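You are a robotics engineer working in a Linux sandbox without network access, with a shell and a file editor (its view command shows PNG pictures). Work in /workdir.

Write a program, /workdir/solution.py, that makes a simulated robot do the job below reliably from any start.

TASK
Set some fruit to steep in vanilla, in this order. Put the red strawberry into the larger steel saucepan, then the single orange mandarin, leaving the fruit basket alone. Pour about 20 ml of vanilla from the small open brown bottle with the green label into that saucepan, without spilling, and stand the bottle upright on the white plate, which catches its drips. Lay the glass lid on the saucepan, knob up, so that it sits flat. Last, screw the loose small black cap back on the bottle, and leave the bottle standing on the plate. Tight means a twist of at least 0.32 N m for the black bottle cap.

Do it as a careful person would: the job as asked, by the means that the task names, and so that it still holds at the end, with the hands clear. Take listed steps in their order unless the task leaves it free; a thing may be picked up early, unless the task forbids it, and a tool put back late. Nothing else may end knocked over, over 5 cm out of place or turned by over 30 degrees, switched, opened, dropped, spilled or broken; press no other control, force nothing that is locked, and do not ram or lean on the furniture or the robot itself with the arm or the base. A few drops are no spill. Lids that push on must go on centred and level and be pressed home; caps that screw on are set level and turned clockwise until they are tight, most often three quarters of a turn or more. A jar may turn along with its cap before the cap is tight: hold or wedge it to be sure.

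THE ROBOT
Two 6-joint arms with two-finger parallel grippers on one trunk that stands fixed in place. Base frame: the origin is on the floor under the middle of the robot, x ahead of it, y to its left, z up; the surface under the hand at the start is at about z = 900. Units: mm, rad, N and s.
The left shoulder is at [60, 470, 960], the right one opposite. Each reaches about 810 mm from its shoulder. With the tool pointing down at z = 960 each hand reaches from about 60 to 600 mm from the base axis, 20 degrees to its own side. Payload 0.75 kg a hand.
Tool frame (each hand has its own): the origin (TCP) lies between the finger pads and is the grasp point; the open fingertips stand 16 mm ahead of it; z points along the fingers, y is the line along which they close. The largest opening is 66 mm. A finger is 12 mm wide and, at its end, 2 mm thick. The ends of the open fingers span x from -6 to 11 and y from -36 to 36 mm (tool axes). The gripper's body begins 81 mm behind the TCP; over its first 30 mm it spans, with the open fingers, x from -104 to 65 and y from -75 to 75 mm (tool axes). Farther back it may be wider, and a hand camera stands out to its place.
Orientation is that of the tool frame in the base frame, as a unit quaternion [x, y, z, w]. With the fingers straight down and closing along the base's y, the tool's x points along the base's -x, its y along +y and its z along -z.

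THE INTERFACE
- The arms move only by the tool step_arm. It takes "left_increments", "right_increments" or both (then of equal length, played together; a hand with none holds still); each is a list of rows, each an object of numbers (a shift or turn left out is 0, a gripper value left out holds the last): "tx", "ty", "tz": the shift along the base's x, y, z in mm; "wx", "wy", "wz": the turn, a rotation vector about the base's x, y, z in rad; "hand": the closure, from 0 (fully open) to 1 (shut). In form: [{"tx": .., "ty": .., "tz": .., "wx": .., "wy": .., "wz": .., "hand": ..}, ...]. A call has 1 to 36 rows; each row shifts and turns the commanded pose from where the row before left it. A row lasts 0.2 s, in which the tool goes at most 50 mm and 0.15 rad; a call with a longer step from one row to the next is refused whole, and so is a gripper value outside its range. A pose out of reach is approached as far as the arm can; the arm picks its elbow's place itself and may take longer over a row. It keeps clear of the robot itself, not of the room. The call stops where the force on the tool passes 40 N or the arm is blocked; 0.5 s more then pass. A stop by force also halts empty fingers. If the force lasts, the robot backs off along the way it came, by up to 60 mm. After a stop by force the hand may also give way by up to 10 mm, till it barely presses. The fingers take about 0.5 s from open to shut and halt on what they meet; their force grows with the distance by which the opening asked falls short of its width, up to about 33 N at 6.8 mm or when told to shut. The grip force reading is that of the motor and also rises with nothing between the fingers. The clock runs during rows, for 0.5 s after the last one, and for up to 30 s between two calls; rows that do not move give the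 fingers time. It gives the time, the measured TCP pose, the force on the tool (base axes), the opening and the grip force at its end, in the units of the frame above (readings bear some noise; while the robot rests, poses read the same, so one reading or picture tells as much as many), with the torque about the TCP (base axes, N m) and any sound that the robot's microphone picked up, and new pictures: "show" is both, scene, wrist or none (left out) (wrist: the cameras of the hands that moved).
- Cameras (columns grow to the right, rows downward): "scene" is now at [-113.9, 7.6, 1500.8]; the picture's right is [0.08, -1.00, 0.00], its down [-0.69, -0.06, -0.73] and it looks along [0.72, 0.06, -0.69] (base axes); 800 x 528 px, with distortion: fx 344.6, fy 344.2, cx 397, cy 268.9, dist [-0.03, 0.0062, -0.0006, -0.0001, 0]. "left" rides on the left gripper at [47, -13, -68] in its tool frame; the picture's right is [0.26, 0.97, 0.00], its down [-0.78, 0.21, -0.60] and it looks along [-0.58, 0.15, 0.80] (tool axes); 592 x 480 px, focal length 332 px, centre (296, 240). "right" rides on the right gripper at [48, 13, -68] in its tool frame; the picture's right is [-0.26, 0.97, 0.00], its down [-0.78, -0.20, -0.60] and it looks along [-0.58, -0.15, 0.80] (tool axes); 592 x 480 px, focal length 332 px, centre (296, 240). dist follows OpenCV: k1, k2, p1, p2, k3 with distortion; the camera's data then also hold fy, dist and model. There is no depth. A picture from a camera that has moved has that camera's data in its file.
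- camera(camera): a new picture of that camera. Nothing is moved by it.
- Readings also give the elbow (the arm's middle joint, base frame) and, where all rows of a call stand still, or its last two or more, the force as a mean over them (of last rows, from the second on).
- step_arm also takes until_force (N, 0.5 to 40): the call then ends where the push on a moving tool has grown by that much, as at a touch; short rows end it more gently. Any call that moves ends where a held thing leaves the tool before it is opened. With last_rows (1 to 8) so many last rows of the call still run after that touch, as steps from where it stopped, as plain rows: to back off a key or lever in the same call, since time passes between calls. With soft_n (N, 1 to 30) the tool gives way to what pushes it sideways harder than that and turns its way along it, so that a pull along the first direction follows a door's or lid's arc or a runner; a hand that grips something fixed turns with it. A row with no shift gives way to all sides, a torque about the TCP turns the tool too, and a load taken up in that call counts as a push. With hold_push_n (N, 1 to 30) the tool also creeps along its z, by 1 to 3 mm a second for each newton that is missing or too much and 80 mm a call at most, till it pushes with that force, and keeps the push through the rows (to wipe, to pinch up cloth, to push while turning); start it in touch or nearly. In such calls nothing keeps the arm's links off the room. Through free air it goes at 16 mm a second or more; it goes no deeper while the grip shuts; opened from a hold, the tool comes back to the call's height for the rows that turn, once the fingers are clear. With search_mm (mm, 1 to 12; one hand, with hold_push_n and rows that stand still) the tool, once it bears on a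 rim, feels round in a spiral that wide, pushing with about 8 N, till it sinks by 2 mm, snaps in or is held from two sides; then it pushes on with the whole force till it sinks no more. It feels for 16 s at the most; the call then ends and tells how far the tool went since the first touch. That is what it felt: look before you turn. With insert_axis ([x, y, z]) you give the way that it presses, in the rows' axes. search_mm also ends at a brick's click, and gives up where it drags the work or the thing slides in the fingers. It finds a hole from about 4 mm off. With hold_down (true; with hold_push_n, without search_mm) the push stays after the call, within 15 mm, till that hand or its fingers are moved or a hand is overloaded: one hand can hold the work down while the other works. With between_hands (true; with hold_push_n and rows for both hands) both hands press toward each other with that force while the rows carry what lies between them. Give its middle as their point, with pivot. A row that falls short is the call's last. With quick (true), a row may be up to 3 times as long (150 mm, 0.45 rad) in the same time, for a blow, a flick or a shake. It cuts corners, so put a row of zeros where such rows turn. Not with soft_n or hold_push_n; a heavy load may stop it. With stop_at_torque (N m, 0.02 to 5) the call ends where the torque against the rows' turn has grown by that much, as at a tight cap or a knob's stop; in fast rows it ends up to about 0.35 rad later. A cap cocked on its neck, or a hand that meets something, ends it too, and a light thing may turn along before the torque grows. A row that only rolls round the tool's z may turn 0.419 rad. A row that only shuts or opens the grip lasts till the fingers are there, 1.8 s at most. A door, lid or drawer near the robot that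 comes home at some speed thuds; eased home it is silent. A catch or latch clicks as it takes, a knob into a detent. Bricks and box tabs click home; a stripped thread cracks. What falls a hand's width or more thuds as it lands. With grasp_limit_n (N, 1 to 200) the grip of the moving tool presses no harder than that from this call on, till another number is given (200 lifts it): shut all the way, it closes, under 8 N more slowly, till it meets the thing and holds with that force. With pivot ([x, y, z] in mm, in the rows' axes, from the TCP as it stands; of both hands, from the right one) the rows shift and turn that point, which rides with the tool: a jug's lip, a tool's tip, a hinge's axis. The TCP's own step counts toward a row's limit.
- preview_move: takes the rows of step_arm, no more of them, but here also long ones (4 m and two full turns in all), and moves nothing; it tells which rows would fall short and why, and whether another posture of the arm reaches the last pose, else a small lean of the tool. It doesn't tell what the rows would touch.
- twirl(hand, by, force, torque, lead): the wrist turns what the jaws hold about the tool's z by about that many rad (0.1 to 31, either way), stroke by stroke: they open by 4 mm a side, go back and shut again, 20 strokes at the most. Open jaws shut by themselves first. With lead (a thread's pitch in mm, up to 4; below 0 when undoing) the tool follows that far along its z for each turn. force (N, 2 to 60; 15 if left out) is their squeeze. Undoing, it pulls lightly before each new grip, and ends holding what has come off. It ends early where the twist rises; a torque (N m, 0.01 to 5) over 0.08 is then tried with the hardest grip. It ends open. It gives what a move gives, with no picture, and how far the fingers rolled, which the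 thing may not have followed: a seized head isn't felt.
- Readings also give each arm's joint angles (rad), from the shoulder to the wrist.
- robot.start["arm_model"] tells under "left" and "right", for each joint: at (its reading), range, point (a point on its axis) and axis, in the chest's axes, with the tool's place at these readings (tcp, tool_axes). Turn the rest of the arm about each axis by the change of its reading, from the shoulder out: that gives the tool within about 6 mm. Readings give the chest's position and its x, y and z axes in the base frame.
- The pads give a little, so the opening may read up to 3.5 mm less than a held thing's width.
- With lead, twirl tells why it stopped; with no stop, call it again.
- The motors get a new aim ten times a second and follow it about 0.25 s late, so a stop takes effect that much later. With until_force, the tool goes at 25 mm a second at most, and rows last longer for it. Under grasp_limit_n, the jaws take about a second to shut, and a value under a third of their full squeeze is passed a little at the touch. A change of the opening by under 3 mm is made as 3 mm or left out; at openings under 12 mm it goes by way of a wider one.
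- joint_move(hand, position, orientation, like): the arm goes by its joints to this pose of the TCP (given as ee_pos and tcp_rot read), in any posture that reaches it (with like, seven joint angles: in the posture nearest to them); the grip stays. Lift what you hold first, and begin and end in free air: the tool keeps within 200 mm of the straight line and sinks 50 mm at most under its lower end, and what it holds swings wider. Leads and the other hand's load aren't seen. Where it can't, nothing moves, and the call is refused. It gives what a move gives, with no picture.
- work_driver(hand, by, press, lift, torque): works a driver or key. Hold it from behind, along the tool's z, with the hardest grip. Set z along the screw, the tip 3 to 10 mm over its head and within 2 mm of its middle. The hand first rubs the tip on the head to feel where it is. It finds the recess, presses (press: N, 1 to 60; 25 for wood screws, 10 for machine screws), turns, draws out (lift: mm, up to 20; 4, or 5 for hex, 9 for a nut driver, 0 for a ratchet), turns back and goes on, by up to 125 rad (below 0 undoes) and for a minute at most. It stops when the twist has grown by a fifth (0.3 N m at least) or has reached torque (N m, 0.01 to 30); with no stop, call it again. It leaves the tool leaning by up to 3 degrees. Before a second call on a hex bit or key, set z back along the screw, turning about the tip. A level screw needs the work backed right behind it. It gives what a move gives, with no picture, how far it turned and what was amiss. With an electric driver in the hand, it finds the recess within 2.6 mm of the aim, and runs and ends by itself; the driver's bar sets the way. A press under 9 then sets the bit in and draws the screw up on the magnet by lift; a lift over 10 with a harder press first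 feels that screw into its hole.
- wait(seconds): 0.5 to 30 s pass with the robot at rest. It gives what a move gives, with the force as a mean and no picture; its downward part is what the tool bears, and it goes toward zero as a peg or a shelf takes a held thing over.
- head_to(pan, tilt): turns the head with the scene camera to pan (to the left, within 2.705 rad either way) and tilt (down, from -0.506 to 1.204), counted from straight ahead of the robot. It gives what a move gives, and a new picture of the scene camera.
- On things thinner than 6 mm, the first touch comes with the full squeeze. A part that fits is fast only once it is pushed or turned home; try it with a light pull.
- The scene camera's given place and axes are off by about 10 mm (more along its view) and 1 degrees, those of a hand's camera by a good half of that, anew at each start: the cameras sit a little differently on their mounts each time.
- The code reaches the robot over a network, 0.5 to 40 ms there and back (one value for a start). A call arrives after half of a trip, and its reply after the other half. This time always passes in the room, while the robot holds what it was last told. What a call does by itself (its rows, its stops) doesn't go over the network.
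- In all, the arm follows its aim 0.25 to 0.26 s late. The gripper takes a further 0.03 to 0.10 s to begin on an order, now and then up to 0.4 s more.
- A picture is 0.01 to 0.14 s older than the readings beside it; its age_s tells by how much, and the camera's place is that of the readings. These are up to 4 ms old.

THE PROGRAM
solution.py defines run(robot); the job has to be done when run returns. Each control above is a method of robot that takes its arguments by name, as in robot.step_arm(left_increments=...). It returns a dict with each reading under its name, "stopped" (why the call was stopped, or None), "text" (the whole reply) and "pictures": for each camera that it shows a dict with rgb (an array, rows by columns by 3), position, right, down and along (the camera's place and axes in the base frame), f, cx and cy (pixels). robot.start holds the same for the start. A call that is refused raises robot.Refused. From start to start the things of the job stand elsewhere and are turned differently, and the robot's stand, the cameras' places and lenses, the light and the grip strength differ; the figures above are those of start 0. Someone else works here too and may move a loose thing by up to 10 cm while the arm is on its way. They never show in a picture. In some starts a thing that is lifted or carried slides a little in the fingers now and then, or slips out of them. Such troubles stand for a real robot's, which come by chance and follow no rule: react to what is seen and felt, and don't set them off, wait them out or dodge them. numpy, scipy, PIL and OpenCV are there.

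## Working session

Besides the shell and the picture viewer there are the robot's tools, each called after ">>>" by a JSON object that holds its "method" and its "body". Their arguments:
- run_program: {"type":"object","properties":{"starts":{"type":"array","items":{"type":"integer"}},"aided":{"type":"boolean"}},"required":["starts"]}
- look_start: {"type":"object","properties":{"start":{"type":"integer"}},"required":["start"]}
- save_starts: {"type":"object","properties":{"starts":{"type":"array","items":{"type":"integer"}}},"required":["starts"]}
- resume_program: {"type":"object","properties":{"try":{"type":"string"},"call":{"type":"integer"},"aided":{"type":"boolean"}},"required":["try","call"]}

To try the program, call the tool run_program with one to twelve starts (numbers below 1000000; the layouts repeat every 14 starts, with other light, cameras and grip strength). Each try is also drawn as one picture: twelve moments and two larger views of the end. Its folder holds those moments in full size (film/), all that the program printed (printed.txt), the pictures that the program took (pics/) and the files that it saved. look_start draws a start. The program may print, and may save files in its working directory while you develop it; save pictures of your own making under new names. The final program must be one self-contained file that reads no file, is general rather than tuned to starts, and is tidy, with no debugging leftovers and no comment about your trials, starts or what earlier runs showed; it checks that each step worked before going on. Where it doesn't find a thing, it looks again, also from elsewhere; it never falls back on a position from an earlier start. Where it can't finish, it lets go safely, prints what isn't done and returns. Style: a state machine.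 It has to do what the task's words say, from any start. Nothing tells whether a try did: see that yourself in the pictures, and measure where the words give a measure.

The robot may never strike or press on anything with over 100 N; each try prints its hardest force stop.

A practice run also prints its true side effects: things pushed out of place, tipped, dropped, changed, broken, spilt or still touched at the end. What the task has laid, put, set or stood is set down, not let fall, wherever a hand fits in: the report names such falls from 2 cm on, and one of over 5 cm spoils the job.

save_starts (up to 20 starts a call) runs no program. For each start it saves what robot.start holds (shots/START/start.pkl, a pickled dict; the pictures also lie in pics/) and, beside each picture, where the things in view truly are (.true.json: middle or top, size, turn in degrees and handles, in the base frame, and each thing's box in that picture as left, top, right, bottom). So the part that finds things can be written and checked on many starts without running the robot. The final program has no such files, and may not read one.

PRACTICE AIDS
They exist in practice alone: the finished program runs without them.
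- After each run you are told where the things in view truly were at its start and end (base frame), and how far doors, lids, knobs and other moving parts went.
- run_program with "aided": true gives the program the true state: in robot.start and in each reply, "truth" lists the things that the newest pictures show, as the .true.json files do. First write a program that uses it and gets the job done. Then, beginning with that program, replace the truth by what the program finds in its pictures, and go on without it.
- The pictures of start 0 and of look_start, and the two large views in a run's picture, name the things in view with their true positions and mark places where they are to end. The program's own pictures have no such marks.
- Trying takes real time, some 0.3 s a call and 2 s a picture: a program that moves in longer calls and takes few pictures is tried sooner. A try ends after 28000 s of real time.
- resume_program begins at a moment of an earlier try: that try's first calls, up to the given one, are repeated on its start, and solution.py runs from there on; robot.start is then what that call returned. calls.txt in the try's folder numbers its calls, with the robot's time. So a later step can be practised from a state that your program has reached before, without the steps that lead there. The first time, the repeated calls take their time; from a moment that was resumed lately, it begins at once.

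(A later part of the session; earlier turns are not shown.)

```bash
cd /workdir/dev; cat parts/65_states.py
```

```text
# ----------------------------------------------------------------------------------------------
# The job as a state machine
# ----------------------------------------------------------------------------------------------

LOW_FALL = 25.0
ATTEMPTS, MOST_STEPS = 5, 90
CAP_SEAT = 9.7          # how far the loose cap sinks over the neck
STROKE, MOST_STROKES = 1.2, 14
LEAST_TURN = 2.0        # a cap that binds sooner is cocked
FIRM_TWIST = 0.52       # N m as read: the asked 0.32, the wrist's own friction and a margin
ROLL = np.array([0, 0, 0, 0, 0, 1.0])


class Job(Worker):
    """Each state does one step, checks it and names the next state."""

    def __init__(self, robot):
        super().__init__(robot)
        self.fruit = ["strawberry", "mandarin"]     # what has yet to go into the pan
        self.poured = 0.0                           # ml
        self.done = set()                           # of "poured", "stood", "covered", "tight", "left"
        self.cap_seat = None                        # the cap's pose, once it sits on the neck
        self.side = 1                               # to which side the pouring hand is turned
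        self.failures = {}

    def next_state(self):
        """The state that carries on from what is done and what the hands hold."""
        loads = [arm.load for arm in self.arms.values()]
        if not self.room.places:
            return "survey" if "calibrated" in self.done else "calibrate"
        if self.fruit:
            return "lower_fruit" if self.fruit[0] in loads else "take_fruit"
        if "stood" not in self.done:
            return "take_bottle" if "bottle" not in loads else "stand_bottle" if "poured" in self.done else "pour"
        if "covered" not in self.done:
            return "lay_lid" if "lid" in loads else "take_lid"
        if "tight" in self.done:
            return "leave_bottle" if "bottle" in loads else "done" if "left" in self.done else "inspect"
        if "cap" not in loads and self.cap_seat is None:
            return "take_cap"
        return "hold_bottle" if "bottle" not in loads else "seat_cap" if "cap" in loads else "tighten_cap"

    def calibrate(self):
        turn = (0.35, 0.55, 0.2, 0.7, 0.45)[self.failures.get("calibrate", 0)]
        for hand, arm in self.arms.items():
            arm.swing(polar_pose(hand, turn * INWARD[hand], 380, 1220, 1.25))
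            pictures = []
            for opening in (MAX_OPENING, 46, 26):
                arm.grip(opening)
                pictures.append(arm.picture())
                pictures[-1].clear[:] = True
            arm.grip(MAX_OPENING)
            arm.mount = calibrate_mount(hand, pictures)
        self.done.add("calibrated")

    def survey(self):
        pictures = self.sweep(HANDS, Arm.picture, 1130 + 15 * self.failures.get("survey", 0))
        self.rig.map = CounterMap(pictures)
        pictures = [picture for picture in pictures if picture.located]
        self.rig.map.rescale(pictures, true_scale(pictures))
        note("survey", pictures)
        missing = [name for name in KINDS if self.sight(name, pictures) is None]
        if missing:
            self.room.places.clear()
            raise Trouble("not found: " + ", ".join(missing))
        self.align_head()

    # ---- the fruit

    def take_fruit(self):
        name, room = self.fruit[0], self.room
        if room.in_pan(self.seek(name)):
            return self.next_fruit()
        self.glance()
        falls = {}
        for hand in HANDS:
            descent = plan_descent(room, hand, name, GRIPS[name].hold(0).place(GRIPS[name].height * UP))
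            if descent:
                falls[hand] = max(descent.fall, LOW_FALL)
        if not falls:
            raise Trouble("the pan is out of reach")
        hands = [hand for hand in falls if falls[hand] < min(falls.values()) + 4]
        grasps = list(filter(None, (plan_grasp(room, hand, name) for hand in hands)))
        if not grasps:
            return self.hand_over(name, hands[0])
        self.take(name, min(grasps, key=lambda grasp: grasp.cost))

    def lower_fruit(self):
        name, room = self.fruit[0], self.room
        arm = self.holder(name)
        self.seek("pan", arm.hand)
        self.check_hold(arm)
        centre = arm.held.place(GRIPS[name].height * UP)
        descent = plan_descent(room, arm.hand, name, centre)
        if descent is None:
            raise Trouble("the pan is out of reach")
        self.travel(arm, descent.poses[0])
        pan = room.places["pan"]
        self.feel_hold(arm)
        seen = self.sight("pan", [self.view(arm)])
        if seen is not None and flat_distance(seen, pan) > 4:
            raise Trouble("the pan has moved")
        arm.settle(descent.poses[0], within=2)
        arm.move(arm.through(descent.poses[1:], 50))
        note("descended", arm, descent)
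        arm.load = None
        arm.grip(min(arm.opening + 12, MAX_OPENING))
        arm.move(arm.through(descent.poses[-2::-1], 70))
        room.places[name] = at_height(descent.poses[-1].place(centre), pan[2] + PAN_FLOOR)
        if not room.in_pan(self.seek(name, arm.hand)):
            raise Trouble(f"the {name} is not in the pan")
        self.next_fruit()

    def next_fruit(self):
        self.stowed.add(self.fruit.pop(0))
        self.failures.clear()

    # ---- the vanilla

    def take_bottle(self):
        room, options = self.room, []
        self.seek("bottle")
        self.glance()
        held = GRIPS["bottle"].hold(GRIPS["bottle"].tilts[0])
        for hand in HANDS:
            for side in (-1, 1):
                pouring = plan_pouring(room, hand, held, side)
                if pouring is not None:
                    like = forearm_roll(hand, pouring.upright)
                    grasp = plan_grasp(room, hand, "bottle", like)
                    options.append((pouring.cost + (grasp.cost if grasp else 10), hand, side, like, grasp))
        note("pour options", [(round(o[0], 1), o[1], o[2], round(o[3], 1)) for o in options])
        if not options:
            raise Trouble("the pan is out of reach")
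        _, hand, self.side, like, grasp = min(options, key=lambda option: option[0])
        if grasp is None:
            return self.hand_over("bottle", hand, like)
        self.take("bottle", grasp)

    def pour(self):
        arm, room = self.holder("bottle"), self.room
        watcher = self.arms[OTHER[arm.hand]]
        self.glance()
        pan = room.places["pan"]
        pouring = plan_pouring(room, arm.hand, arm.held, self.side)
        if pouring is None:
            raise Trouble("the pan is out of reach")
        swept = np.vstack([pose.place(arm.skin()) for pose in pouring.poses()])
        floor = pan + PAN_FLOOR * UP + np.vstack([radius * radials(FULL_CIRCLE[::4]) for radius in (25, 45, 60, 70)])
        self.travel(watcher, plan_watch(watcher.hand, pan, floor, swept, pouring.poses()[-2].place(arm.skin())))
        self.confirm_pan(watcher, pan)
        self.travel(arm, pouring.upright)
        self.check_hold(arm)
        arm.settle(pouring.upright, within=4)
        self.confirm_pan(watcher, pan)
        note("dry", self.view(watcher), pan)
        self.dose(arm, watcher, pouring.way)
        self.done.add("poured")
        self.tip(arm, pouring.way, 55, 60)
        self.rig.call("wait", seconds=1.5)
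        note("keep", "after", watcher.picture())
        self.tip(arm, pouring.way, 0, 30)
        note("keep", "after", watcher.picture())

    def confirm_pan(self, watcher, planned):
        pan = self.sight("pan", [self.view(watcher)])
        if pan is None or flat_distance(pan, planned) > 12:
            raise Trouble("the pan has moved")
        return pan

    def tip(self, arm, way, degrees, speed):
        """Rolls the wrist alone till the bottle is tilted so far, at so many degrees a second."""
        rolls = way * np.linspace(-2.2, 1.8, 101)
        tilts = np.degrees([bottle_tilt(rolled(arm.pose, roll), arm.held) for roll in rolls])
        rising = slice(tilts.argmin(), tilts.argmin() + 55)
        roll = np.interp(degrees, tilts[rising], rolls[rising])
        shares = eased(int(np.degrees(abs(roll)) / (0.2 * speed)) + 1)
        arm.move(arm.joints + np.outer(shares * roll, ROLL))

    def dose(self, arm, watcher, way):
        """Tips the bottle on in small steps till the pan's floor shows enough vanilla."""
        tilt, onset, pending = DRY_TILT, None, 0.0
        self.tip(arm, way, tilt, 18)
        load = (arm.pose @ arm.held).place(load_skin("bottle"))
        dry = self.view(watcher).hiding(load[:48], load[48:])
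        note("dry", dry, self.room.places["pan"])
        gauge = Gauge(dry, self.room.places["pan"])
        for _ in range(60):
            step = 1.0 if onset is None else np.clip((WANTED_ML - self.poured - pending) / ML_PER_DEGREE, 0, 1)
            began, tilt = self.rig.readings["time"], tilt + step
            self.tip(arm, way, tilt, 10)
            self.rig.call("wait", seconds=0.8)
            self.feel_hold(arm)
            picture = watcher.picture()
            self.poured = gauge.millilitres(picture)
            if onset is None and self.poured > 0.5:
                onset, pending = tilt, ML_PER_DEGREE * 0.5
            if onset is not None:
                pending = (pending + step * ML_PER_DEGREE) * np.exp((began - self.rig.readings["time"]) / RUN_OFF_SECONDS)
            note("pouring", picture, tilt, np.degrees(bottle_tilt(arm.pose, arm.held)), self.poured, pending)
            if self.poured > WANTED_ML - 1 or tilt > (onset or 100) + 5.5 or tilt > 104:
                return

    def stand_bottle(self):
        arm = self.holder("bottle")
        self.seek("plate", OTHER[arm.hand])
        self.sight("cap", [self.view(self.arms[OTHER[arm.hand]])])
        self.alone(arm.hand)
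        self.glance()
        stance = plan_standing(self.room, arm.hand, arm.held, arm.joints[3])
        if stance is None:
            raise Trouble("there is no room for the bottle on the plate")
        self.put(arm, stance)
        if not self.room.on_plate(self.room.places["bottle"]):
            raise Trouble("the bottle does not stand on the plate")
        self.done.add("stood")

    # ---- the lid

    def take_lid(self):
        room, options = self.room, []
        self.seek("lid")
        self.glance()
        for hand in HANDS:
            for tilt in GRIPS["lid"].tilts:
                held = GRIPS["lid"].hold(tilt)
                laying = plan_stance(with_thing(room, "pan", None), hand, "lid", room.places["pan"] + LID_SEAT * UP, held)
                grasp = laying and plan_stance(room, hand, "lid", room.places["lid"], held,
                                               forearm_roll(hand, laying.down))
                if grasp:
                    options.append((grasp.cost + laying.cost + 1.5 * tilt, grasp))
        if not options:
            raise Trouble("the lid is out of reach")
        self.take("lid", min(options, key=lambda option: option[0])[1])

    def lay_lid(self):
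        arm, room = self.holder("lid"), self.room
        watcher = self.arms[OTHER[arm.hand]]
        self.glance()
        stance = plan_stance(with_thing(room, "pan", None), arm.hand, "lid", room.places["pan"] + LID_SEAT * UP,
                             arm.held, arm.joints[3])
        if stance is None:
            raise Trouble("the pan is out of reach")
        hand_points = hand_skin(arm.hand, MAX_OPENING)
        swept = np.vstack([pose.place(hand_points) for pose in (stance.down, stance.up, stance.back)])
        ring = stance.place + LID_RIM * radials(FULL_CIRCLE) + LID_RIM_HEIGHT * UP
        self.travel(watcher, plan_watch(watcher.hand, room.places["pan"], ring, swept, stance.down.place(hand_points)))
        stance = stance.at(self.confirm_pan(watcher, room.places["pan"]) + LID_SEAT * UP)
        self.travel(arm, stance.up)
        for _ in range(3):
            self.hover_lid(arm, watcher, stance)
            arm.line(stance.down.shifted(-2 * UP), 20)
            note("lowered", arm, stance)
            if self.lid_sits(self.watch_lid(watcher, arm.pose @ arm.held, arm.wobble(stance.place))):
                break
        self.let_go(arm)
        lid = self.watch_lid(watcher, Pose(stance.place), np.diag([4, 4, 2, 0.03, 0.03, 0]))
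        room.places["lid"] = lid.p
        if not self.lid_sits(lid):
            raise Trouble("the lid does not sit flat")
        self.stowed |= {"lid", "pan"}
        self.done.add("covered")

    def watch_lid(self, watcher, guess, basis):
        picture = self.view(watcher)
        lid, support, visible = fit_outline([picture], lid_outline, guess, basis)
        note("lid", picture, lid, self.room.places["pan"], support, visible)
        if not picture.located or support < 0.45 or visible < 0.2:
            raise Trouble("the lid is not to be seen over the pan")
        return lid

    def hover_lid(self, arm, watcher, stance):
        """Brings the lid just over the rim, and centres it by what the other hand sees."""
        near = leaned_out(arm.hand, stance.down.shifted(11 * UP))
        for _ in range(5):
            self.feel_hold(arm)
            lid = self.watch_lid(watcher, arm.pose @ arm.held, arm.wobble(stance.place))
            arm.believe(lid @ arm.held.inverse())
            if flat_distance(lid.p, stance.place) < 1.0 and 7 < lid.p[2] - stance.place[2] < 15:
                return
            arm.line(near, 30)
            arm.settle(near, within=0.7, along=UP, point=arm.held.p)

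    def lid_sits(self, lid):
        pan = self.room.places["pan"]
        return flat_distance(lid.p, pan) < 3 and lid.p[2] < pan[2] + LID_SEAT + 2

    # ---- the cap

    def take_cap(self):
        room, options = self.room, []
        self.seek("cap")
        self.glance()
        for hand in HANDS:
            grasp = plan_grasp(room, hand, "cap")
            if grasp is not None:
                options.append((grasp.cost + 10 * capping_place(room, hand)[1], grasp))
        if not options:
            self.done.discard("stood")
            raise Trouble("the bottle leaves no room to take the cap")
        self.take("cap", min(options, key=lambda option: option[0])[1])

    def hold_bottle(self):
        room, capper = self.room, self.holder("cap")
        holder = self.arms[OTHER[capper.hand]]
        self.travel(capper, self.rest_pose(capper.hand))
        self.seek("plate", holder.hand)
        self.seek("bottle", holder.hand)
        bottle, _ = capping_place(room, capper.hand)
        stance = plan_stance(with_thing(room, "cap", None), holder.hand, "bottle", room.places["bottle"],
                             STEADYING, onward=bottle.p)
        if stance is None:
            raise Trouble("the bottle is out of reach")
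        stance = self.take("bottle", stance, lift=False)
        self.shift_bottle(holder, bottle @ Pose(R=rot_z(stance.yaw)))

    def shift_bottle(self, arm, bottle):
        """Moves the held bottle to another pose on the plate, barely lifting it."""
        goal = bottle @ arm.held.inverse()
        lift = 5 if self.room.on_plate(self.room.places["bottle"]) else 35
        if np.linalg.norm(goal.p - arm.pose.p) > 4:
            arm.move(arm.through([arm.pose.shifted(lift * UP), goal.shifted(lift * UP)], 40))
            arm.settle(goal.shifted(3 * UP), within=2, along=UP)
        arm.line(goal.shifted(-4 * UP), 15)
        note("shifted", (arm.pose @ arm.held).p, bottle.p)
        self.room.places["bottle"] = at_height((arm.pose @ arm.held).p, bottle.p[2])

    def mouth_guess(self, holder):
        """The bottle's mouth, turned so that the capping hand's bulk lies over the holder's wrist."""
        return holder.pose @ holder.held @ Pose(BOTTLE_HEIGHT * UP, rot_z(np.pi))

    def find_mouth(self, capper, guess):
        """The pose of the bottle's mouth, from two looks of the capping hand past the cap."""
        pictures = []
        for side in (-18, 18):
            over = guess @ Pose([14, side, 30]) @ capper.held.inverse()
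            self.travel(capper, leaned_out(capper.hand, over), 80)
            self.feel_hold(capper)
            pictures.append(capper.look().hiding((capper.pose @ capper.held).place(1.05 * load_skin("cap"))))
        pictures = [picture for picture in pictures if picture.located]
        mouth, support, visible = fit_outline(pictures, mouth_outline, guess, np.diag([4, 4, 1.5, 0, 0, 0])[:, :3], 0.3)
        note("mouth", pictures, guess, mouth, support, visible)
        if support < 0.35 or visible < 0.5:
            raise Trouble("the bottle's mouth is not to be seen")
        return mouth

    def seat_cap(self):
        capper, holder = self.holder("cap"), self.holder("bottle")
        mouth = self.find_mouth(capper, self.mouth_guess(holder))
        self.check_hold(capper)
        axis = mouth.R[:, 2]

        def tool(height):
            return mouth @ Pose(height * UP) @ capper.held.inverse()
        capper.line(tool(10), 40)
        capper.settle(tool(5), within=1.0, along=axis, point=capper.held.p)
        capper.look()
        capper.settle(tool(4), within=0.6, along=axis, point=capper.held.p)
        for _ in range(3):
            capper.line(tool(-CAP_SEAT - 4), 15)
            self.check_hold(capper)
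            depth = -mouth.local((capper.pose @ capper.held).p)[2]
            note("seating", mouth.local((capper.pose @ capper.held).p))
            if depth > CAP_SEAT - 1.5:
                break
        else:
            raise Trouble("the cap does not go onto the neck")
        capper.load = None
        capper.grip(GRIPS["cap"].width + 10)
        self.cap_seat = mouth @ Pose(-min(depth, CAP_SEAT + 2) * UP)

    def stroke(self, capper, way):
        """Takes the cap anew and turns it. Returns how far it turned, and whether it then bound."""
        start = rolled(self.cap_seat @ TWISTING.inverse(), -way * STROKE / 2)
        capper.grip(GRIPS["cap"].width + 10, rows=1)
        capper.line(start, 300)
        capper.settle(start, within=1.2, point=TWISTING.p, tries=2)
        if abs(capper.grip(0, rows=1) - GRIPS["cap"].width) > 3:
            self.cap_seat = None
            raise Trouble("the cap is not on the neck")
        first = capper.joints
        path = first + np.outer(np.linspace(0, way * STROKE, 13)[1:], ROLL)
        stopped = capper.play(path, stop_at_torque=0.3 if way > 0 else 1.0)
        note("stroke", capper, 0, stopped)
        return abs(capper.joints[5] - first[5]), bool(stopped)

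    def wrench(self, capper):
        """Turns on by small steps; tells whether the twist has become firm."""
        for _ in range(14):
            capper.play([capper.joints + 0.02 * ROLL], still=3)
            note("stroke", capper, 0, None)
            if capper.twist > FIRM_TWIST:
                return True
        return False

    def tighten_cap(self):
        holder = self.holder("bottle")
        capper, turned = self.arms[OTHER[holder.hand]], 0.0
        for _ in range(MOST_STROKES):
            self.feel_hold(holder)
            angle, bound = self.stroke(capper, 1)
            turned += angle
            if bound and turned < LEAST_TURN:
                break
            if bound and self.wrench(capper):
                return self.done.add("tight")
        for _ in range(min(int(turned / STROKE) + 1, 5)):
            self.stroke(capper, -1)
        capper.load, capper.held, self.cap_seat = "cap", TWISTING, None
        raise Trouble("the cap does not run on its thread")

    def leave_bottle(self):
        holder = self.holder("bottle")
        self.rise(self.arms[OTHER[holder.hand]])
        self.alone(holder.hand)
        axes = (holder.pose @ holder.held).R
        self.shift_bottle(holder, Pose(self.room.places["plate"] + PLATE_FLOOR * UP,
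                                       rot_z(np.arctan2(axes[1, 0], axes[0, 0]))))
        self.let_go(holder)

    def inspect(self):
        if not self.room.on_plate(self.seek("bottle")):
            self.done.discard("stood")
            raise Trouble("the bottle does not stand on the plate")
        self.done.add("left")

    # ---- when a step has not worked

    def recover(self):
        """Brings the hands into free air, without what has slipped from them."""
        for arm in self.arms.values():
            if arm.load and not self.still_holds(arm):
                arm.load = None
        loads = [arm.load for arm in self.arms.values()]
        capping = "stood" in self.done and ("cap" in loads or self.cap_seat is not None)
        for arm in sorted(self.arms.values(), key=lambda arm: -arm.pose.p[2]):
            if arm.load == "bottle" and "stood" not in self.done:
                self.tip(arm, 1, 0, 45)
            elif arm.load == "bottle":
                if not capping:
                    self.leave_bottle()
                continue
            self.rise(arm)

    def set_down(self, arm):
        """Stands the load on a free spot, where the arm reaches one; else where it is."""
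        name = arm.load
        if name != "bottle" or "stood" not in self.done:
            spots = (plan_stance(self.room, arm.hand, name, spot, arm.held, arm.joints[3])
                     for spot in self.room.free_spots(name) if name in SMALL or not self.room.on_plate(spot))
            stance = next(filter(None, spots), None)
            if stance is not None:
                self.lower(arm, stance)
        self.let_go(arm)

    def clear_hands(self):
        for arm in sorted(self.arms.values(), key=lambda arm: -arm.pose.p[2]):
            try:
                if arm.load:
                    self.set_down(arm)
                self.travel(arm, self.rest_pose(arm.hand))
            except Trouble as trouble:
                print(f"The {arm.hand} hand could not be brought to rest: {trouble}.")

    def left_undone(self):
        steps = {"poured": "pour the vanilla", "stood": "stand the bottle on the plate",
                 "covered": "lay the lid on the saucepan", "tight": "screw the cap on",
                 "left": "leave the bottle on the plate"}
        return ([f"put the {name} into the saucepan" for name in self.fruit]
                + [text for step, text in steps.items() if step not in self.done])

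    def work(self):
        state = self.next_state()
        for _ in range(MOST_STEPS):
            note("state", state)
            try:
                getattr(self, state)()
                state = self.next_state()
            except (Trouble, np.linalg.LinAlgError, cv2.error) as trouble:
                print(f"{state}: {trouble}")
                note("trouble", state, trouble)
                self.failures[state] = self.failures.get(state, 0) + 1
                if self.failures[state] > ATTEMPTS:
                    break
                state = "recover"
            if state == "done":
                break
        self.clear_hands()
        undone = self.left_undone()
        print("Not done: " + "; ".join(undone) + "." if undone else f"Done, with about {self.poured:.0f} ml poured.")


def run(robot):
    Job(robot).work()
```

```bash
cd /workdir/dev; cat parts/60_job.py parts/57_gauge.py
```

```text
# ----------------------------------------------------------------------------------------------
# Skills: looking, travelling, taking and putting
# ----------------------------------------------------------------------------------------------

SAFE_HEIGHT = COUNTER + 100.0      # hands and loads travel above this, over the kitchen's clutter


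class Worker:
    def __init__(self, robot):
        self.rig, self.room = Rig(robot), Room()
        self.arms = self.rig.arms
        self.head_error = np.zeros(6)
        self.stowed = set()     # what lies in the pan or on another thing

    # ---- looking

    def sight(self, name, pictures, within=140):
        """Looks for a thing near its last place, and notes where it is."""
        room, known = self.room, self.room.places.get(name)
        if name in FRUIT and known is not None:
            # In the pan a fruit may be half hidden, and is known by its colour alone.
            for guess in KINDS[name].guesses(pictures, COUNTER + PAN_FLOOR):
                if room.in_pan(guess):
                    room.places[name] = guess
                    return guess
        floor = COUNTER + PLATE_FLOOR * (name == "cap") if known is None else room.floor(name, known)
        place = find(name, pictures, floor, known, within)
        if place is not None and abs(room.floor(name, place) - floor) > 1:
            place = find(name, pictures, room.floor(name, place), place, 25)
        note("sight", name, pictures, place)
        if place is not None:
            room.places[name] = place
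        return place

    def view(self, arm):
        """A picture of the hand's camera, less what its load and the other arm hide."""
        picture = arm.look().hiding(*self.arms[OTHER[arm.hand]].parts()[:4])
        return picture.hiding((arm.pose @ arm.held).place(load_skin(arm.load))) if arm.load in SMALL else picture

    def head_picture(self):
        picture = Picture(self.rig.call("camera", camera="scene")["pictures"]["scene"])
        picture.pose = picture.pose.nudged(self.head_error)
        loads = [(arm.pose @ arm.held).place(load_skin(arm.load)) for arm in self.arms.values() if arm.load]
        return picture.hiding(*loads, *(part for arm in self.arms.values() for part in arm.parts()))

    def align_head(self):
        """Finds the scene camera's error from the things whose places are known."""
        picture, points, pixels = self.head_picture(), np.zeros((0, 3)), np.zeros((0, 2))
        for name, place in self.room.places.items():
            seen = find(name, [picture], place[2], place, 60)
            if seen is not None:
                points = np.vstack([points, place + KINDS[name].middle * UP])
                pixels = np.vstack([pixels, picture.project(seen + KINDS[name].middle * UP)])

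        def misfit(step):
            gaps = picture.project(points, picture.pose.nudged(step)) - pixels
            return np.r_[gaps.ravel() / 0.5, step / [12, 12, 12, 0.02, 0.02, 0.02]]
        step = least_squares(misfit, np.zeros(6), loss="soft_l1", x_scale="jac").x
        self.head_error = self.head_error + step
        note("head", len(points), step * [1, 1, 1, 57, 57, 57], misfit(step)[:-6] / 2)
        note("keep", "head", picture)

    def glance(self):
        """Notes where somebody has moved things to, as far as the scene camera shows it."""
        picture, room = self.head_picture(), self.room
        for name, place in room.places.items():
            if name == "cap" or name in self.stowed or name in [arm.load for arm in self.arms.values()]:
                continue
            _, support, visible = KINDS[name].fit([picture], Pose(place), sliding(2.5))
            if visible > 0.7 and support < 0.42:
                seen = find(name, [picture], place[2], place, least=support + 0.15)
                if seen is not None and flat_distance(seen, place) > 12:
                    room.places[name] = at_height(seen, room.floor(name, seen))
                note("glance", name, place, seen, support)
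        note("keep", "glance", picture)

    def sweep(self, hands, look, z=1130):
        """Pictures of the whole counter: a near row, and a far one with the hand rolled over."""
        pictures = []
        for hand in hands:
            arm, side = self.alone(hand), INWARD[hand]
            for pose in ([polar_pose(hand, side * yaw, 330, z, -0.1) for yaw in (0.25, 0.6, 0.95)]
                         + [polar_pose(hand, side * yaw, 600, z, 0.8, side * 2.95) for yaw in (0.9, 0.6, 0.3)]):
                self.travel(arm, leaned_out(hand, pose))
                pictures.append(look(arm))
        return pictures

    def seek(self, name, hand=None):
        """Finds a thing anew: from near its last place, from beside that, then all over the counter."""
        known = self.room.places[name]
        free = [hand for hand in HANDS if not self.arms[hand].load]
        hand = hand or min(free or HANDS, key=lambda hand: flat_distance(known, SHOULDER[hand]))
        arm = self.alone(hand)
        views = [overhead(hand, known), overhead(hand, known, 100, 0.1)]
        if name == "pan" or not self.room.in_pan(known):
            views.insert(0, vantage(hand, known))
        for pose in views[:1] if arm.load else views:
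            self.travel(arm, pose)
            if self.sight(name, [self.view(arm)]) is not None:
                return self.room.places[name]
        if self.sight(name, self.sweep(free, self.view), within=2000) is None:
            raise Trouble(f"the {name} is nowhere to be seen")
        return self.room.places[name]

    def align(self, arm, name):
        """Corrects the hand's pose and a near thing's place against each other."""
        picture, place = self.view(arm), self.room.places[name]
        basis = sliding(4)
        if name not in FRUIT:
            basis = np.c_[basis, 0.3 * arm.wobble(place)] if picture.located else np.c_[basis / 2, arm.wobble(place)]
        pose, support, visible = KINDS[name].fit([picture], Pose(place), basis)
        note("align", arm, name, picture, place, pose, support, visible)
        if support < 0.5 or visible < 0.15:
            raise Trouble(f"the {name} is not where it was")
        if picture.located:
            place = self.room.places[name] = at_height(pose.p, place[2])
        arm.believe(Pose(place) @ pose.inverse() @ arm.pose)
        return place

    def holder(self, name):
        for arm in self.arms.values():
            if arm.load == name:
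                return arm
        raise Trouble(f"no hand holds the {name}")

    def still_holds(self, arm):
        return abs(arm.opening - GRIPS[arm.load].width) < 8

    def feel_hold(self, arm):
        if not self.still_holds(arm):
            raise Trouble(f"the {arm.load} has left the fingers")

    def check_hold(self, arm):
        """Makes sure that the thing is still in the fingers, and sees how it sits there."""
        self.feel_hold(arm)
        picture, kind, grip = arm.look(), KINDS[arm.load], GRIPS[arm.load]
        if arm.load in FRUIT:
            return
        picture.pose = arm.mount
        basis = np.c_[np.r_[3 * UP @ arm.pose.R, 0, 0, 0],
                      about(np.diag([1.5, 0.6, 1.5, 0.01, grip.swivel, 0.01]), arm.held.place(grip.height * UP), arm.held.p)]
        held, support, visible = fit_outline([picture], kind.outline, arm.held, basis, kind.slack)
        note("hold", arm, picture, held, support, visible)
        if support > (0.75 if arm.load == "cap" else 0.55) and visible > 0.2:
            arm.held = held

    # ---- moving

    def rest_pose(self, hand):
        return polar_pose(hand, 0.15 * INWARD[hand], 300, 1160, 0)

    def alone(self, hand):
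        """The arm, once the other one has gone out of its way (if that holds nothing)."""
        other = self.arms[OTHER[hand]]
        if not other.load and np.linalg.norm(other.pose.p - self.rest_pose(other.hand).p) > 40:
            self.travel(other, self.rest_pose(other.hand))
        return self.arms[hand]

    def travel(self, arm, goal, speed=None):
        """Swings the arm to the pose in the lowest arc that clears everything."""
        speed = speed or (130 if arm.load else 220)
        if not self.room.places:
            return arm.swing(goal, speed)
        points, other = arm.skin(), self.arms[OTHER[arm.hand]]
        other_hand = cKDTree(other.pose.place(other.skin()))

        def margins(q):
            placed = np.vstack([forward(arm.hand, q).shifted(arm.rest).place(points), forearm_skin(arm.hand, q)])
            space = min(self.room.clearance(placed, [arm.load]), other_hand.query(placed, distance_upper_bound=40)[0].min())
            return np.array([placed[:, 2].min(), space])

        ends = [(arm.pose.p, margins(arm.joints)), (goal.p, margins(arm.solve(goal)))]
        for rise in (0, 0.07, 0.14, 0.24, 0.36, 0.5):
            for q in arm.arc_to(goal, 110, rise):
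                pose = forward(arm.hand, q).shifted(arm.rest)
                needed = np.min([[SAFE_HEIGHT, 25]] + [margin + flat_distance(pose.p, end) * np.array([0.8, 0.15]) - [15, 3]
                                                       for end, margin in ends], 0)
                if np.any(margins(q) < needed):
                    break
                if arm.load in ("bottle", "lid") and bottle_tilt(pose, arm.held) > 0.7:
                    break
            else:
                return arm.move(arm.arc_to(goal, speed, rise))
        raise Trouble(f"the {arm.hand} arm finds no free way")

    def rise(self, arm):
        """Straight up out of whatever the hand is near; an empty one opens a little first."""
        if not arm.load:
            arm.grip(min(arm.opening + 12, MAX_OPENING))
        height = np.clip(SAFE_HEIGHT + 90 - arm.pose.p[2], 0, 110)
        if height > 5:
            arm.move(arm.through([leaned_out(arm.hand, arm.pose.shifted(share * height * UP), 0.6)
                                  for share in (0.25, 0.5, 0.75, 1)], 60))

    # ---- handling

    def take(self, name, stance, lift=True):
        """Takes a thing that has just been seen, following it if it stands a little elsewhere."""
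        arm, grip = self.alone(stance.hand), GRIPS[name]
        if arm.opening < MAX_OPENING - 1.5:
            arm.grip(MAX_OPENING)
        self.travel(arm, stance.back)
        stance = stance.at(self.align(arm, name))
        axis = stance.down.R[:, 2]
        before = leaned_out(arm.hand, stance.down.shifted(-28 * axis))
        arm.line(before, 60)
        arm.settle(before, within=2, along=axis)
        arm.line(leaned_out(arm.hand, stance.down.shifted(-4 * axis)), 45)
        stance = stance.at(self.align(arm, name))
        arm.settle(stance.down, within=grip.precision)
        width = arm.grip(0, grip.force, 7 if grip.force < 8 else 3)
        note("took", arm, name, stance)
        if abs(width - grip.width) > 6:
            raise Trouble(f"the fingers missed the {name}")
        seen = arm.pose.inverse() @ Pose(stance.place, rot_z(stance.yaw))
        arm.load, arm.held = name, Pose(seen.p - [0, seen.place(grip.height * UP)[1], 0], seen.R)
        if lift:
            arm.line(stance.up, 50)
        self.check_hold(arm)
        return stance

    def lower(self, arm, stance):
        """Sets the load down at the stance's place and keeps hold of it."""
        self.travel(arm, stance.up)
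        self.check_hold(arm)
        stance = stance.at(stance.place, arm.held)
        near = leaned_out(arm.hand, stance.down.shifted(8 * UP))
        arm.line(near, 40)
        arm.settle(near, within=1.8, along=UP)
        arm.line(stance.down.shifted(-2 * UP), 20)
        self.room.places[arm.load] = at_height((arm.pose @ arm.held).p, stance.place[2])
        note("lowered", arm, stance)

    def let_go(self, arm):
        """Opens the fingers and draws them back."""
        arm.load = None
        arm.grip(MAX_OPENING)
        arm.line(leaned_out(arm.hand, arm.pose.shifted(-STANDOFF * arm.pose.R[:, 2]), 0.5), 70)

    def put(self, arm, stance):
        name = arm.load
        self.lower(arm, stance)
        self.let_go(arm)
        self.align(arm, name)

    def hand_over(self, name, taker, like=0.0):
        """Has the other arm stand a thing where the taker reaches it."""
        giver, room = OTHER[taker], self.room
        grasp = plan_grasp(room, giver, name)
        options = []
        for spot in room.free_spots(name) if grasp else ():
            there = with_thing(room, name, spot)
            if flat_distance(spot, SHOULDER[taker]) > flat_distance(grasp.place, SHOULDER[taker]) - 20:
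                continue
            if name == "bottle" and room.on_plate(spot):
                continue
            stance = plan_stance(room, giver, name, spot, grasp.held, forearm_roll(giver, grasp.down))
            if stance is None and name != "bottle":
                stance = plan_grasp(there, giver, name)
                if stance is not None:
                    again = plan_stance(room, giver, name, grasp.place, stance.held)
                    grasp, stance = (again, stance) if again else (grasp, None)
            onward = stance and plan_grasp(there, taker, name, like)
            if onward:
                options.append((stance.cost + onward.cost + 0.1 * len(options), grasp, stance))
            if len(options) > 5:
                break
        if not options:
            raise Trouble(f"the {name} is out of reach")
        _, grasp, stance = min(options, key=lambda option: option[0])
        self.take(name, grasp)
        self.put(self.arms[giver], stance)
# ----------------------------------------------------------------------------------------------
# Measuring the vanilla by how much of the pan's floor it covers
# ----------------------------------------------------------------------------------------------

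WANTED_ML = 20.0
ML_TO_COVER_FLOOR = 32.0      # vanilla spreads to a film of even depth
ML_PER_DEGREE = 5.0           # what the bottle gives for each degree of tilt once it runs
DRY_TILT = 74.0               # degrees up to which nothing runs out
RUN_OFF_SECONDS = 2.5         # how long the flow takes to follow the tilt


class Gauge:
    def __init__(self, dry, pan):
        """Takes a picture of the dry pan; later ones must be from the same pose."""
        self.view = pan[2] + PAN_FLOOR, pan[:2] - 80, (161, 161), 1.0
        rows, columns = np.indices((161, 161))
        points = np.stack([columns - 80.0, rows - 80.0, 0 * rows + PAN_FLOOR], -1) + pan
        self.shown = over_pan_wall(pan, dry.pose.p, points) & dry.shows(dry.project(points))
        self.pose = dry.pose
        self.dry, fruit = self.flatten(dry)
        self.shown &= ~fruit

    def flatten(self, picture):
        picture.pose = self.pose
        flat = cv2.GaussianBlur(picture.from_above(picture.rgb, *self.view).astype(np.float32), (0, 0), 0.8)
        fruit = ((flat[..., 0] > 2.2 * flat[..., 2] + 12) & (flat[..., 0] > 60)).astype(np.uint8)
        fruit = cv2.morphologyEx(fruit, cv2.MORPH_CLOSE, np.ones((9, 9)))
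        fruit = cv2.dilate(cv2.morphologyEx(fruit, cv2.MORPH_OPEN, np.ones((7, 7))), np.ones((9, 9)))
        return np.log(flat + 10), fruit > 0

    def millilitres(self, picture):
        """From the share of the floor in view that has turned dark or shiny."""
        light, fruit = self.flatten(picture)
        change = np.abs(light - self.dry).max(2)[self.shown & ~fruit]
        return ML_TO_COVER_FLOOR * np.mean(change > 0.3)
```

```bash
cd /workdir/dev; cat parts/50_arms.py parts/45_room.py
```

```text
# ----------------------------------------------------------------------------------------------
# The arms
# ----------------------------------------------------------------------------------------------

SAG = np.array([0.0, 0.011, 0.012, 0.0, 0.0, 0.0])
OFFSET_SPREAD = np.array([0.01, 0.008, 0.008, 0.04, 0.02, 0.03])
PLAY = np.array([0.003, 0.004, 0.004, 0.02, 0.01, 0.015])
ROW_KEYS = ("tx", "ty", "tz", "wx", "wy", "wz")
MAX_ROWS = 36
JOINT_PACE = np.array([1500, 1500, 1200, 900, 900, 700])


def jacobian(hand, q):
    pose = forward(hand, q)
    return np.transpose([pose.step_to(forward(hand, q + 1e-5 * d)) / 1e-5 for d in np.eye(6)])


def dead_band(hand, q):
    """How far each joint's command must lead before the joint overcomes its friction."""
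    reach = flat_distance(arm_chain(hand, q)[1], SHOULDER[hand])
    return np.array([0.002, 0.0075 + 0.000026 * reach, 0.0055, 0.002, 0.0025, 0.002])


def eased(count):
    """Shares of a move after each row, gentle at both ends."""
    t = np.arange(1, count + 1) / count
    return t - 0.7 * np.sin(2 * np.pi * t) / (2 * np.pi)


class Rig:
    """The robot, its latest readings and the map that its cameras go by."""

    def __init__(self, robot):
        self.robot, self.readings, self.map = robot, dict(robot.start), None
        self.arms = {hand: Arm(self, hand) for hand in HANDS}

    def call(self, control, **arguments):
        try:
            reply = getattr(self.robot, control)(**arguments)
        except self.robot.Refused as refusal:
            raise Trouble(f"{control} was refused: {refusal}") from refusal
        self.readings.update(reply)
        return reply


class Arm:
    """One arm. Its poses are true ones: the readings corrected by what its camera has seen."""

    def __init__(self, rig, hand):
        self.rig, self.hand = rig, hand
        self.mount = NOMINAL_MOUNT[hand]
        self.offset = np.zeros(6)    # true joint angles less their readings
        self.rest = np.zeros(3)      # the position error that those offsets leave
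        self.load = None             # the name of the thing held
        self.held = Pose()           # its pose in the tool frame
        self.wound = np.zeros(6)     # where each joint stands in its friction's dead band

    @property
    def joints(self):
        return read_joints(self.rig.readings, self.hand) + self.offset

    @property
    def pose(self):
        return forward(self.hand, self.joints).shifted(self.rest)

    @property
    def opening(self):
        return self.rig.readings[self.hand + "_gripper_width"]

    @property
    def twist(self):
        """The torque with which the hand turns something clockwise about the tool's z."""
        return -np.dot(self.rig.readings[self.hand + "_moment"], self.pose.R[:, 2])

    def skin(self):
        """Points on the hand and on what it holds, in the tool frame."""
        points = hand_skin(self.hand, self.opening)
        return np.vstack([points, self.held.place(load_skin(self.load))]) if self.load else points

    def solve(self, pose):
        q = inverse(self.hand, pose.shifted(-self.rest), slack=1.0)
        if q is None:
            raise Trouble(f"the {self.hand} arm cannot reach {np.round(pose.p)}")
        return q

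    def picture(self):
        reply = self.rig.call("camera", camera=self.hand)
        picture = Picture(reply["pictures"][self.hand], self.hand, self.opening)
        picture.pose = self.pose @ self.mount
        picture.mask_fingers(self.mount)
        return picture

    def look(self):
        """A picture whose pose, and the arm's with it, is corrected on the counter's speckles."""
        picture = self.picture()
        self.rig.map.locate(picture)
        if picture.located:
            self.believe(picture.pose @ self.mount.inverse())
        return picture

    def believe(self, pose):
        weight = 1 / np.array([0.7, 0.7, 0.7, 0.001, 0.001, 0.001])
        for _ in range(2):
            J = jacobian(self.hand, self.joints) * weight[:, None]
            error = forward(self.hand, self.joints).step_to(pose) * weight
            self.offset = self.offset + np.linalg.solve(J.T @ J + np.diag(OFFSET_SPREAD**-2), J.T @ error)
        self.rest = pose.p - forward(self.hand, self.joints).p

    def wobble(self, point):
        """The basis of the errors that the arm's play leaves in the pose of a point on it."""
        turns = about(jacobian(self.hand, self.joints) * PLAY, self.pose.p, point)
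        return np.c_[turns, np.eye(6)[:, :3]]

    def parts(self):
        """Clouds of points whose hulls cover the fingers, the hand, the forearm and the upper arm."""
        elbow, wrist, _ = arm_chain(self.hand, self.joints)
        points, count = self.pose.place(hand_skin(self.hand, self.opening)), len(FINGER_SKIN)
        ball = 45 * np.vstack([np.eye(3), -np.eye(3)])
        return [points[:count], points[count:2 * count], points[2 * count:],
                np.vstack([wrist + ball, elbow + ball]), np.vstack([SHOULDER[self.hand] + ball, elbow + ball])]

    def rows_along(self, path, by_turns):
        """Rows that lead the joints through the path, ahead by their friction.

        By turns, the one of shoulder and elbow that stands still is eased first.
        """
        previous, way = self.joints, np.zeros(6)
        aims = [previous + self.wound - SAG]
        for q in path:
            idle = (q == previous) & np.array([0, 1, 1, 0, 0, 0], bool)
            if by_turns and idle.any():
                self.wound, way = np.where(idle, 0, self.wound), np.where(idle, 0, way)
                aims.append(previous + self.wound - SAG)
            turning = (np.abs(q - previous) > 0.0004) & (np.sign(q - previous) != way)
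            way = np.where(turning, np.sign(q - previous), way)
            jump = 0.85 * turning * (way * dead_band(self.hand, q) - self.wound)
            self.wound = self.wound + jump
            if len(aims) == 1 and abs(jump[1]) > 0.008:
                aims.append(previous + self.wound - SAG)
            aims.append(q + self.wound - SAG)
            previous = q
        poses = [forward(self.hand, aim - self.offset) for aim in aims]
        rows = []
        for step in (a.step_to(b) for a, b in zip(poses, poses[1:])):
            parts = int(max(np.linalg.norm(step[:3]) / 49, np.linalg.norm(step[3:]) / 0.147)) + 1
            rows += [dict(zip(ROW_KEYS, map(float, step / parts)))] * parts
        return rows, way

    def send(self, rows, **options):
        for begin in range(0, len(rows), MAX_ROWS):
            reply = self.rig.call("step_arm", **{self.hand + "_increments": rows[begin:begin + MAX_ROWS]},
                                  **options)
            if reply["stopped"]:
                self.wound = np.minimum(SAG, dead_band(self.hand, self.joints))
                return reply["stopped"]
        return None

    def play(self, path, still=1, by_turns=False, **options):
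        """Moves through the path of joint angles; returns why the move was stopped, or None."""
        first = self.joints
        rows, way = self.rows_along(path, by_turns)
        rows += [{}] * still
        stopped = self.send(rows, **options)
        if stopped:
            return stopped
        band = dead_band(self.hand, self.joints)
        farthest_back = (np.vstack([first, path]) * way).min(0)
        freed = self.joints * way - farthest_back > 0.002
        self.wound = np.where(freed, way * band, np.clip(self.wound + path[-1] - self.joints, -band, band))
        return None

    def stairs(self, path):
        """The path with shoulder and elbow taking turns, whichever raises the hand first."""
        steps = [self.joints]
        for index, q in enumerate(path):
            change = (q - steps[-1])[1:3]
            if change.prod() < 0 and min(q[2], steps[-1][2]) < 1.15:
                if np.abs(change * [2, 1]).max() < 0.05 and index < len(path) - 1:
                    continue
                steps.append(np.where(np.arange(6) == 1 + change.argmax(), steps[-1], q))
            steps.append(q)
        return np.array(steps[1:])

    def move(self, path):
        """Plays a path. An outstretched arm is stopped by its own friction when shoulder and elbow
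        turn against each other: it then goes on with the two taking turns."""
        path = np.array(path)
        stopped = self.play(path)
        for _ in range(3):
            if stopped and span(self.hand, self.pose) > 530:
                path = path[min(np.abs(path - self.joints).sum(1).argmin() + 1, len(path) - 1):]
                stopped = self.play(self.stairs(path), by_turns=True)
        if stopped:
            raise Trouble(f"the {self.hand} arm was stopped: {stopped}")

    def rows_for(self, goal, speed):
        step = self.pose.step_to(goal)
        return int(max(np.linalg.norm(step[:3]) / (0.2 * speed), np.linalg.norm(step[3:]) * 700 / speed)) + 1

    def arc_to(self, goal, speed, rise=0.0):
        """The joints' shortest way to the pose, with the shoulder raised by rise in its middle."""
        start, end = self.joints, self.solve(goal)
        count = max(self.rows_for(goal, speed), int((np.abs(end - start) * JOINT_PACE).max() / speed))
        shares = eased(count + int(rise * 2000 / speed))[:, None]
        bump = np.sqrt(np.abs(np.sin(np.pi * shares))) * rise * np.array([0, -1, 0, 0, 0, 0])
        return np.clip(start + shares * (end - start) + bump, JOINT_LOW - 0.15, JOINT_HIGH + 0.03)

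    def swing(self, goal, speed=200):
        self.move(self.arc_to(goal, speed))

    def line_to(self, goal, speed):
        start = self.pose
        step = start.step_to(goal)
        return [self.solve(start.nudged(share * step)) for share in eased(self.rows_for(goal, speed))]

    def through(self, poses, speed):
        """The joint angles along straight lines through the poses, at an even pace."""
        corners = np.array([self.joints] + [self.solve(pose) for pose in poses])
        places = np.array([self.pose.p] + [pose.p for pose in poses])
        lengths = np.r_[0, np.cumsum(np.linalg.norm(np.diff(places, axis=0), axis=1) + 1e-3)]
        at = lengths[-1] * eased(int(lengths[-1] / (0.2 * speed)) + 1)
        return np.transpose([np.interp(at, lengths, angles) for angles in corners.T])

    def line(self, goal, speed=100):
        self.move(self.line_to(goal, speed))

    def settle(self, goal, within=1.0, along=np.zeros(3), point=np.zeros(3), tries=5):
        """Creeps up to a near pose, leaving the smallest corrections to the wrist.

        What counts is the place of a point of the tool frame, and that hardly in the direction along.
        """
        weight = np.diag(1 / np.array([1, 1, 1, 0.012, 0.012, 0.012]))
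        weight[:3, :3] -= 0.85 * np.outer(along, along)
        weight = weight @ about(np.eye(6), goal.p, goal.place(point))
        for _ in range(tries):
            error = weight @ self.pose.step_to(goal)
            if np.linalg.norm(error[:3]) < within and np.linalg.norm(error[3:]) < 1.5 * within:
                break
            J = weight @ jacobian(self.hand, self.joints)
            reluctance = np.array([100, 150, 60, 15, 15, 15.0])
            step = np.linalg.solve(J.T @ J + np.diag(reluctance**2), J.T @ error)
            step[np.abs(step) < 0.0008] = 0
            self.move([self.joints + step])
        note("settled", self, goal, _)

    def grip(self, opening, force=200, rows=3):
        """Opens or shuts the fingers; returns the opening at which they come to rest."""
        closure = float(np.clip(1 - opening / MAX_OPENING, 0, 1))
        for _ in range(2):
            if not self.send([{"hand": closure}] + [{}] * rows, grasp_limit_n=force):
                break
        return self.opening


# ----------------------------------------------------------------------------------------------
# The shape of the hand, and the room that it has
# ----------------------------------------------------------------------------------------------

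# Cross sections (z, x from, x to, y from, y to) in the tool frame; a finger's y counts from the
# half opening.
FINGER_SHAPE = ((15.5, -2, 9, 0, 3), (-14.5, -12, 15, 3, 15), (-38, -22, 19, 5, 24),
                (-50, -29, 28, 6, 29), (-62, -30, 24, 6, 29), (-76, -25, 20, 6, 29))
BODY_SHAPES = (((-77, -30, 25, -75, 75), (-103, -30, 25, -75, 75)),
               ((-108, -104, -100, -25, 25), (-125, -112, -55, -25, 25), (-140, -119, -40, -25, 25),
                (-160, -78, -35, -25, 25)),
               ((-103, -40, 20, -32, 32), (-200, -35, 35, -35, 35)))


def skin(sections, spacing):
    """Points on the sides and ends of a body given by rectangular cross sections."""
    sections = np.array(sections, float)
    levels = np.vstack([np.linspace(a, b, int((a[0] - b[0]) / spacing) + 1, endpoint=False)
                        for a, b in zip(sections, sections[1:])] + [sections[-1]])
    points = []
    for z, x0, x1, y0, y1 in levels:
        x, y = np.meshgrid(np.linspace(x0, x1, int((x1 - x0) / spacing) + 2),
                           np.linspace(y0, y1, int((y1 - y0) / spacing) + 2))
        outside = (x == x0) | (x == x1) | (y == y0) | (y == y1) | (z == levels[0, 0])
        points.append(np.c_[x[outside], y[outside], np.full(outside.sum(), z)])
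    return np.vstack(points)


COUNTER_FRONT = 275.0
FINGER_SKIN = skin(FINGER_SHAPE, 10)
BODY_SKIN = np.vstack([skin(shape, 15) for shape in BODY_SHAPES])
CAMERA_SKIN = skin(((-69, 44, 52, -13, 13), (-80, 40, 66, -13, 13), (-96, 48, 58, -13, 13)), 13)


def hand_skin(hand, opening):
    finger = FINGER_SKIN + [0, opening / 2, 0]
    return np.vstack([finger, finger * [1, -1, 1], BODY_SKIN, CAMERA_SKIN + [0, 15 * INWARD[hand], 0]])


def forearm_skin(hand, q):
    """Points on the underside of the forearm, in the base frame."""
    elbow, wrist, _ = arm_chain(hand, q)
    across = 32 * heading(q[0] + np.pi / 2)
    return (np.linspace(wrist, elbow, 16)[:, None] + [across - 15 * UP, -35 * UP, -across - 15 * UP]).reshape(-1, 3)


def load_skin(name):
    return np.vstack([radius * radials(FULL_CIRCLE[::5]) + z * UP
                      for radius, top in KINDS[name].columns for z in (0, top)])


def strain(hand, pose):
    """How ill a pose suits the arm: stretched out, wrist straight or rolled far. None: out of reach."""
    q = inverse(hand, pose)
    if q is None or q[4] < 0.22:
        return None
    return (3 * max(0.75 - q[2], 0) + 0.8 * max(1.2 - q[2], 0) + 3 * max(0.5 - q[4], 0)
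            + 2 * max(q[4] - 1.9, 0) + max(abs(q[3]) - 1.9, 0) + 0.5 * max(abs(q[5]) - 2.2, 0))


class Room:
    """Where the things of the job stand."""

    def __init__(self):
        self.places = {}

    def in_pan(self, point):
        return "pan" in self.places and flat_distance(point, self.places["pan"]) < PAN_INSIDE

    def on_plate(self, point):
        return "plate" in self.places and flat_distance(point, self.places["plate"]) < PLATE_WELL + 10

    def floor(self, name, point):
        """The height at which the thing would stand at this point."""
        if name == "lid" and self.in_pan(point):
            return COUNTER + LID_SEAT
        if name in SMALL and self.on_plate(point):
            return COUNTER + PLATE_FLOOR
        return COUNTER + PAN_FLOOR * (name in FRUIT and self.in_pan(point))

    def above_ground(self, points):
        """The least height of the points over the counter and the plate."""
        radius = flat_distance(points, self.places["plate"])
        plate = np.interp(radius, [PLATE_WELL, PLATE_RIM, PLATE_RIM + 3, PLATE_RIM + 8],
                          [PLATE_FLOOR, PLATE_HEIGHT, PLATE_HEIGHT, 0])
        return (points[:, 2] - COUNTER - plate).min()

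    def clearance(self, points, without=()):
        """The least distance of the points from the things, each taken as upright columns."""
        columns = np.array([[*place[:2], radius, place[2] + top] for name, place in self.places.items()
                            if name not in without for radius, top in KINDS[name].columns] + [[0, 0, 0, 0]])
        points = points[points[:, 2] < max(columns[:, 3].max() + 40, points[:, 2].min() + 1)]
        aside = flat_distance(points[:, None], columns) - columns[:, 2]
        above = points[:, 2:] - columns[:, 3]
        return np.where((aside > 0) & (above > 0), np.hypot(aside, above), np.maximum(aside, above)).min()

    def free_spots(self, name):
        """Places to stand a thing on: first on the plate, then on the counter beside it."""
        plate, radius = self.places["plate"], KINDS[name].columns[0][0]
        offsets = [0, (PLATE_WELL - radius - 2) / 2, PLATE_WELL - radius - 2,
                   PLATE_RIM + radius + 15, PLATE_RIM + radius + 60, PLATE_RIM + radius + 110]
        for offset in offsets:
            for angle in np.linspace(0, 2 * np.pi, 16 if offset else 1, endpoint=False):
                spot = plate + offset * heading(angle)
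                spot = at_height(spot, self.floor(name, spot))
                if (COUNTER_FRONT + radius + 15 < spot[0] < self.places["pan"][0] - 40
                        and self.clearance(spot[None] + UP, [name]) > radius + 10):
                    yield spot
```

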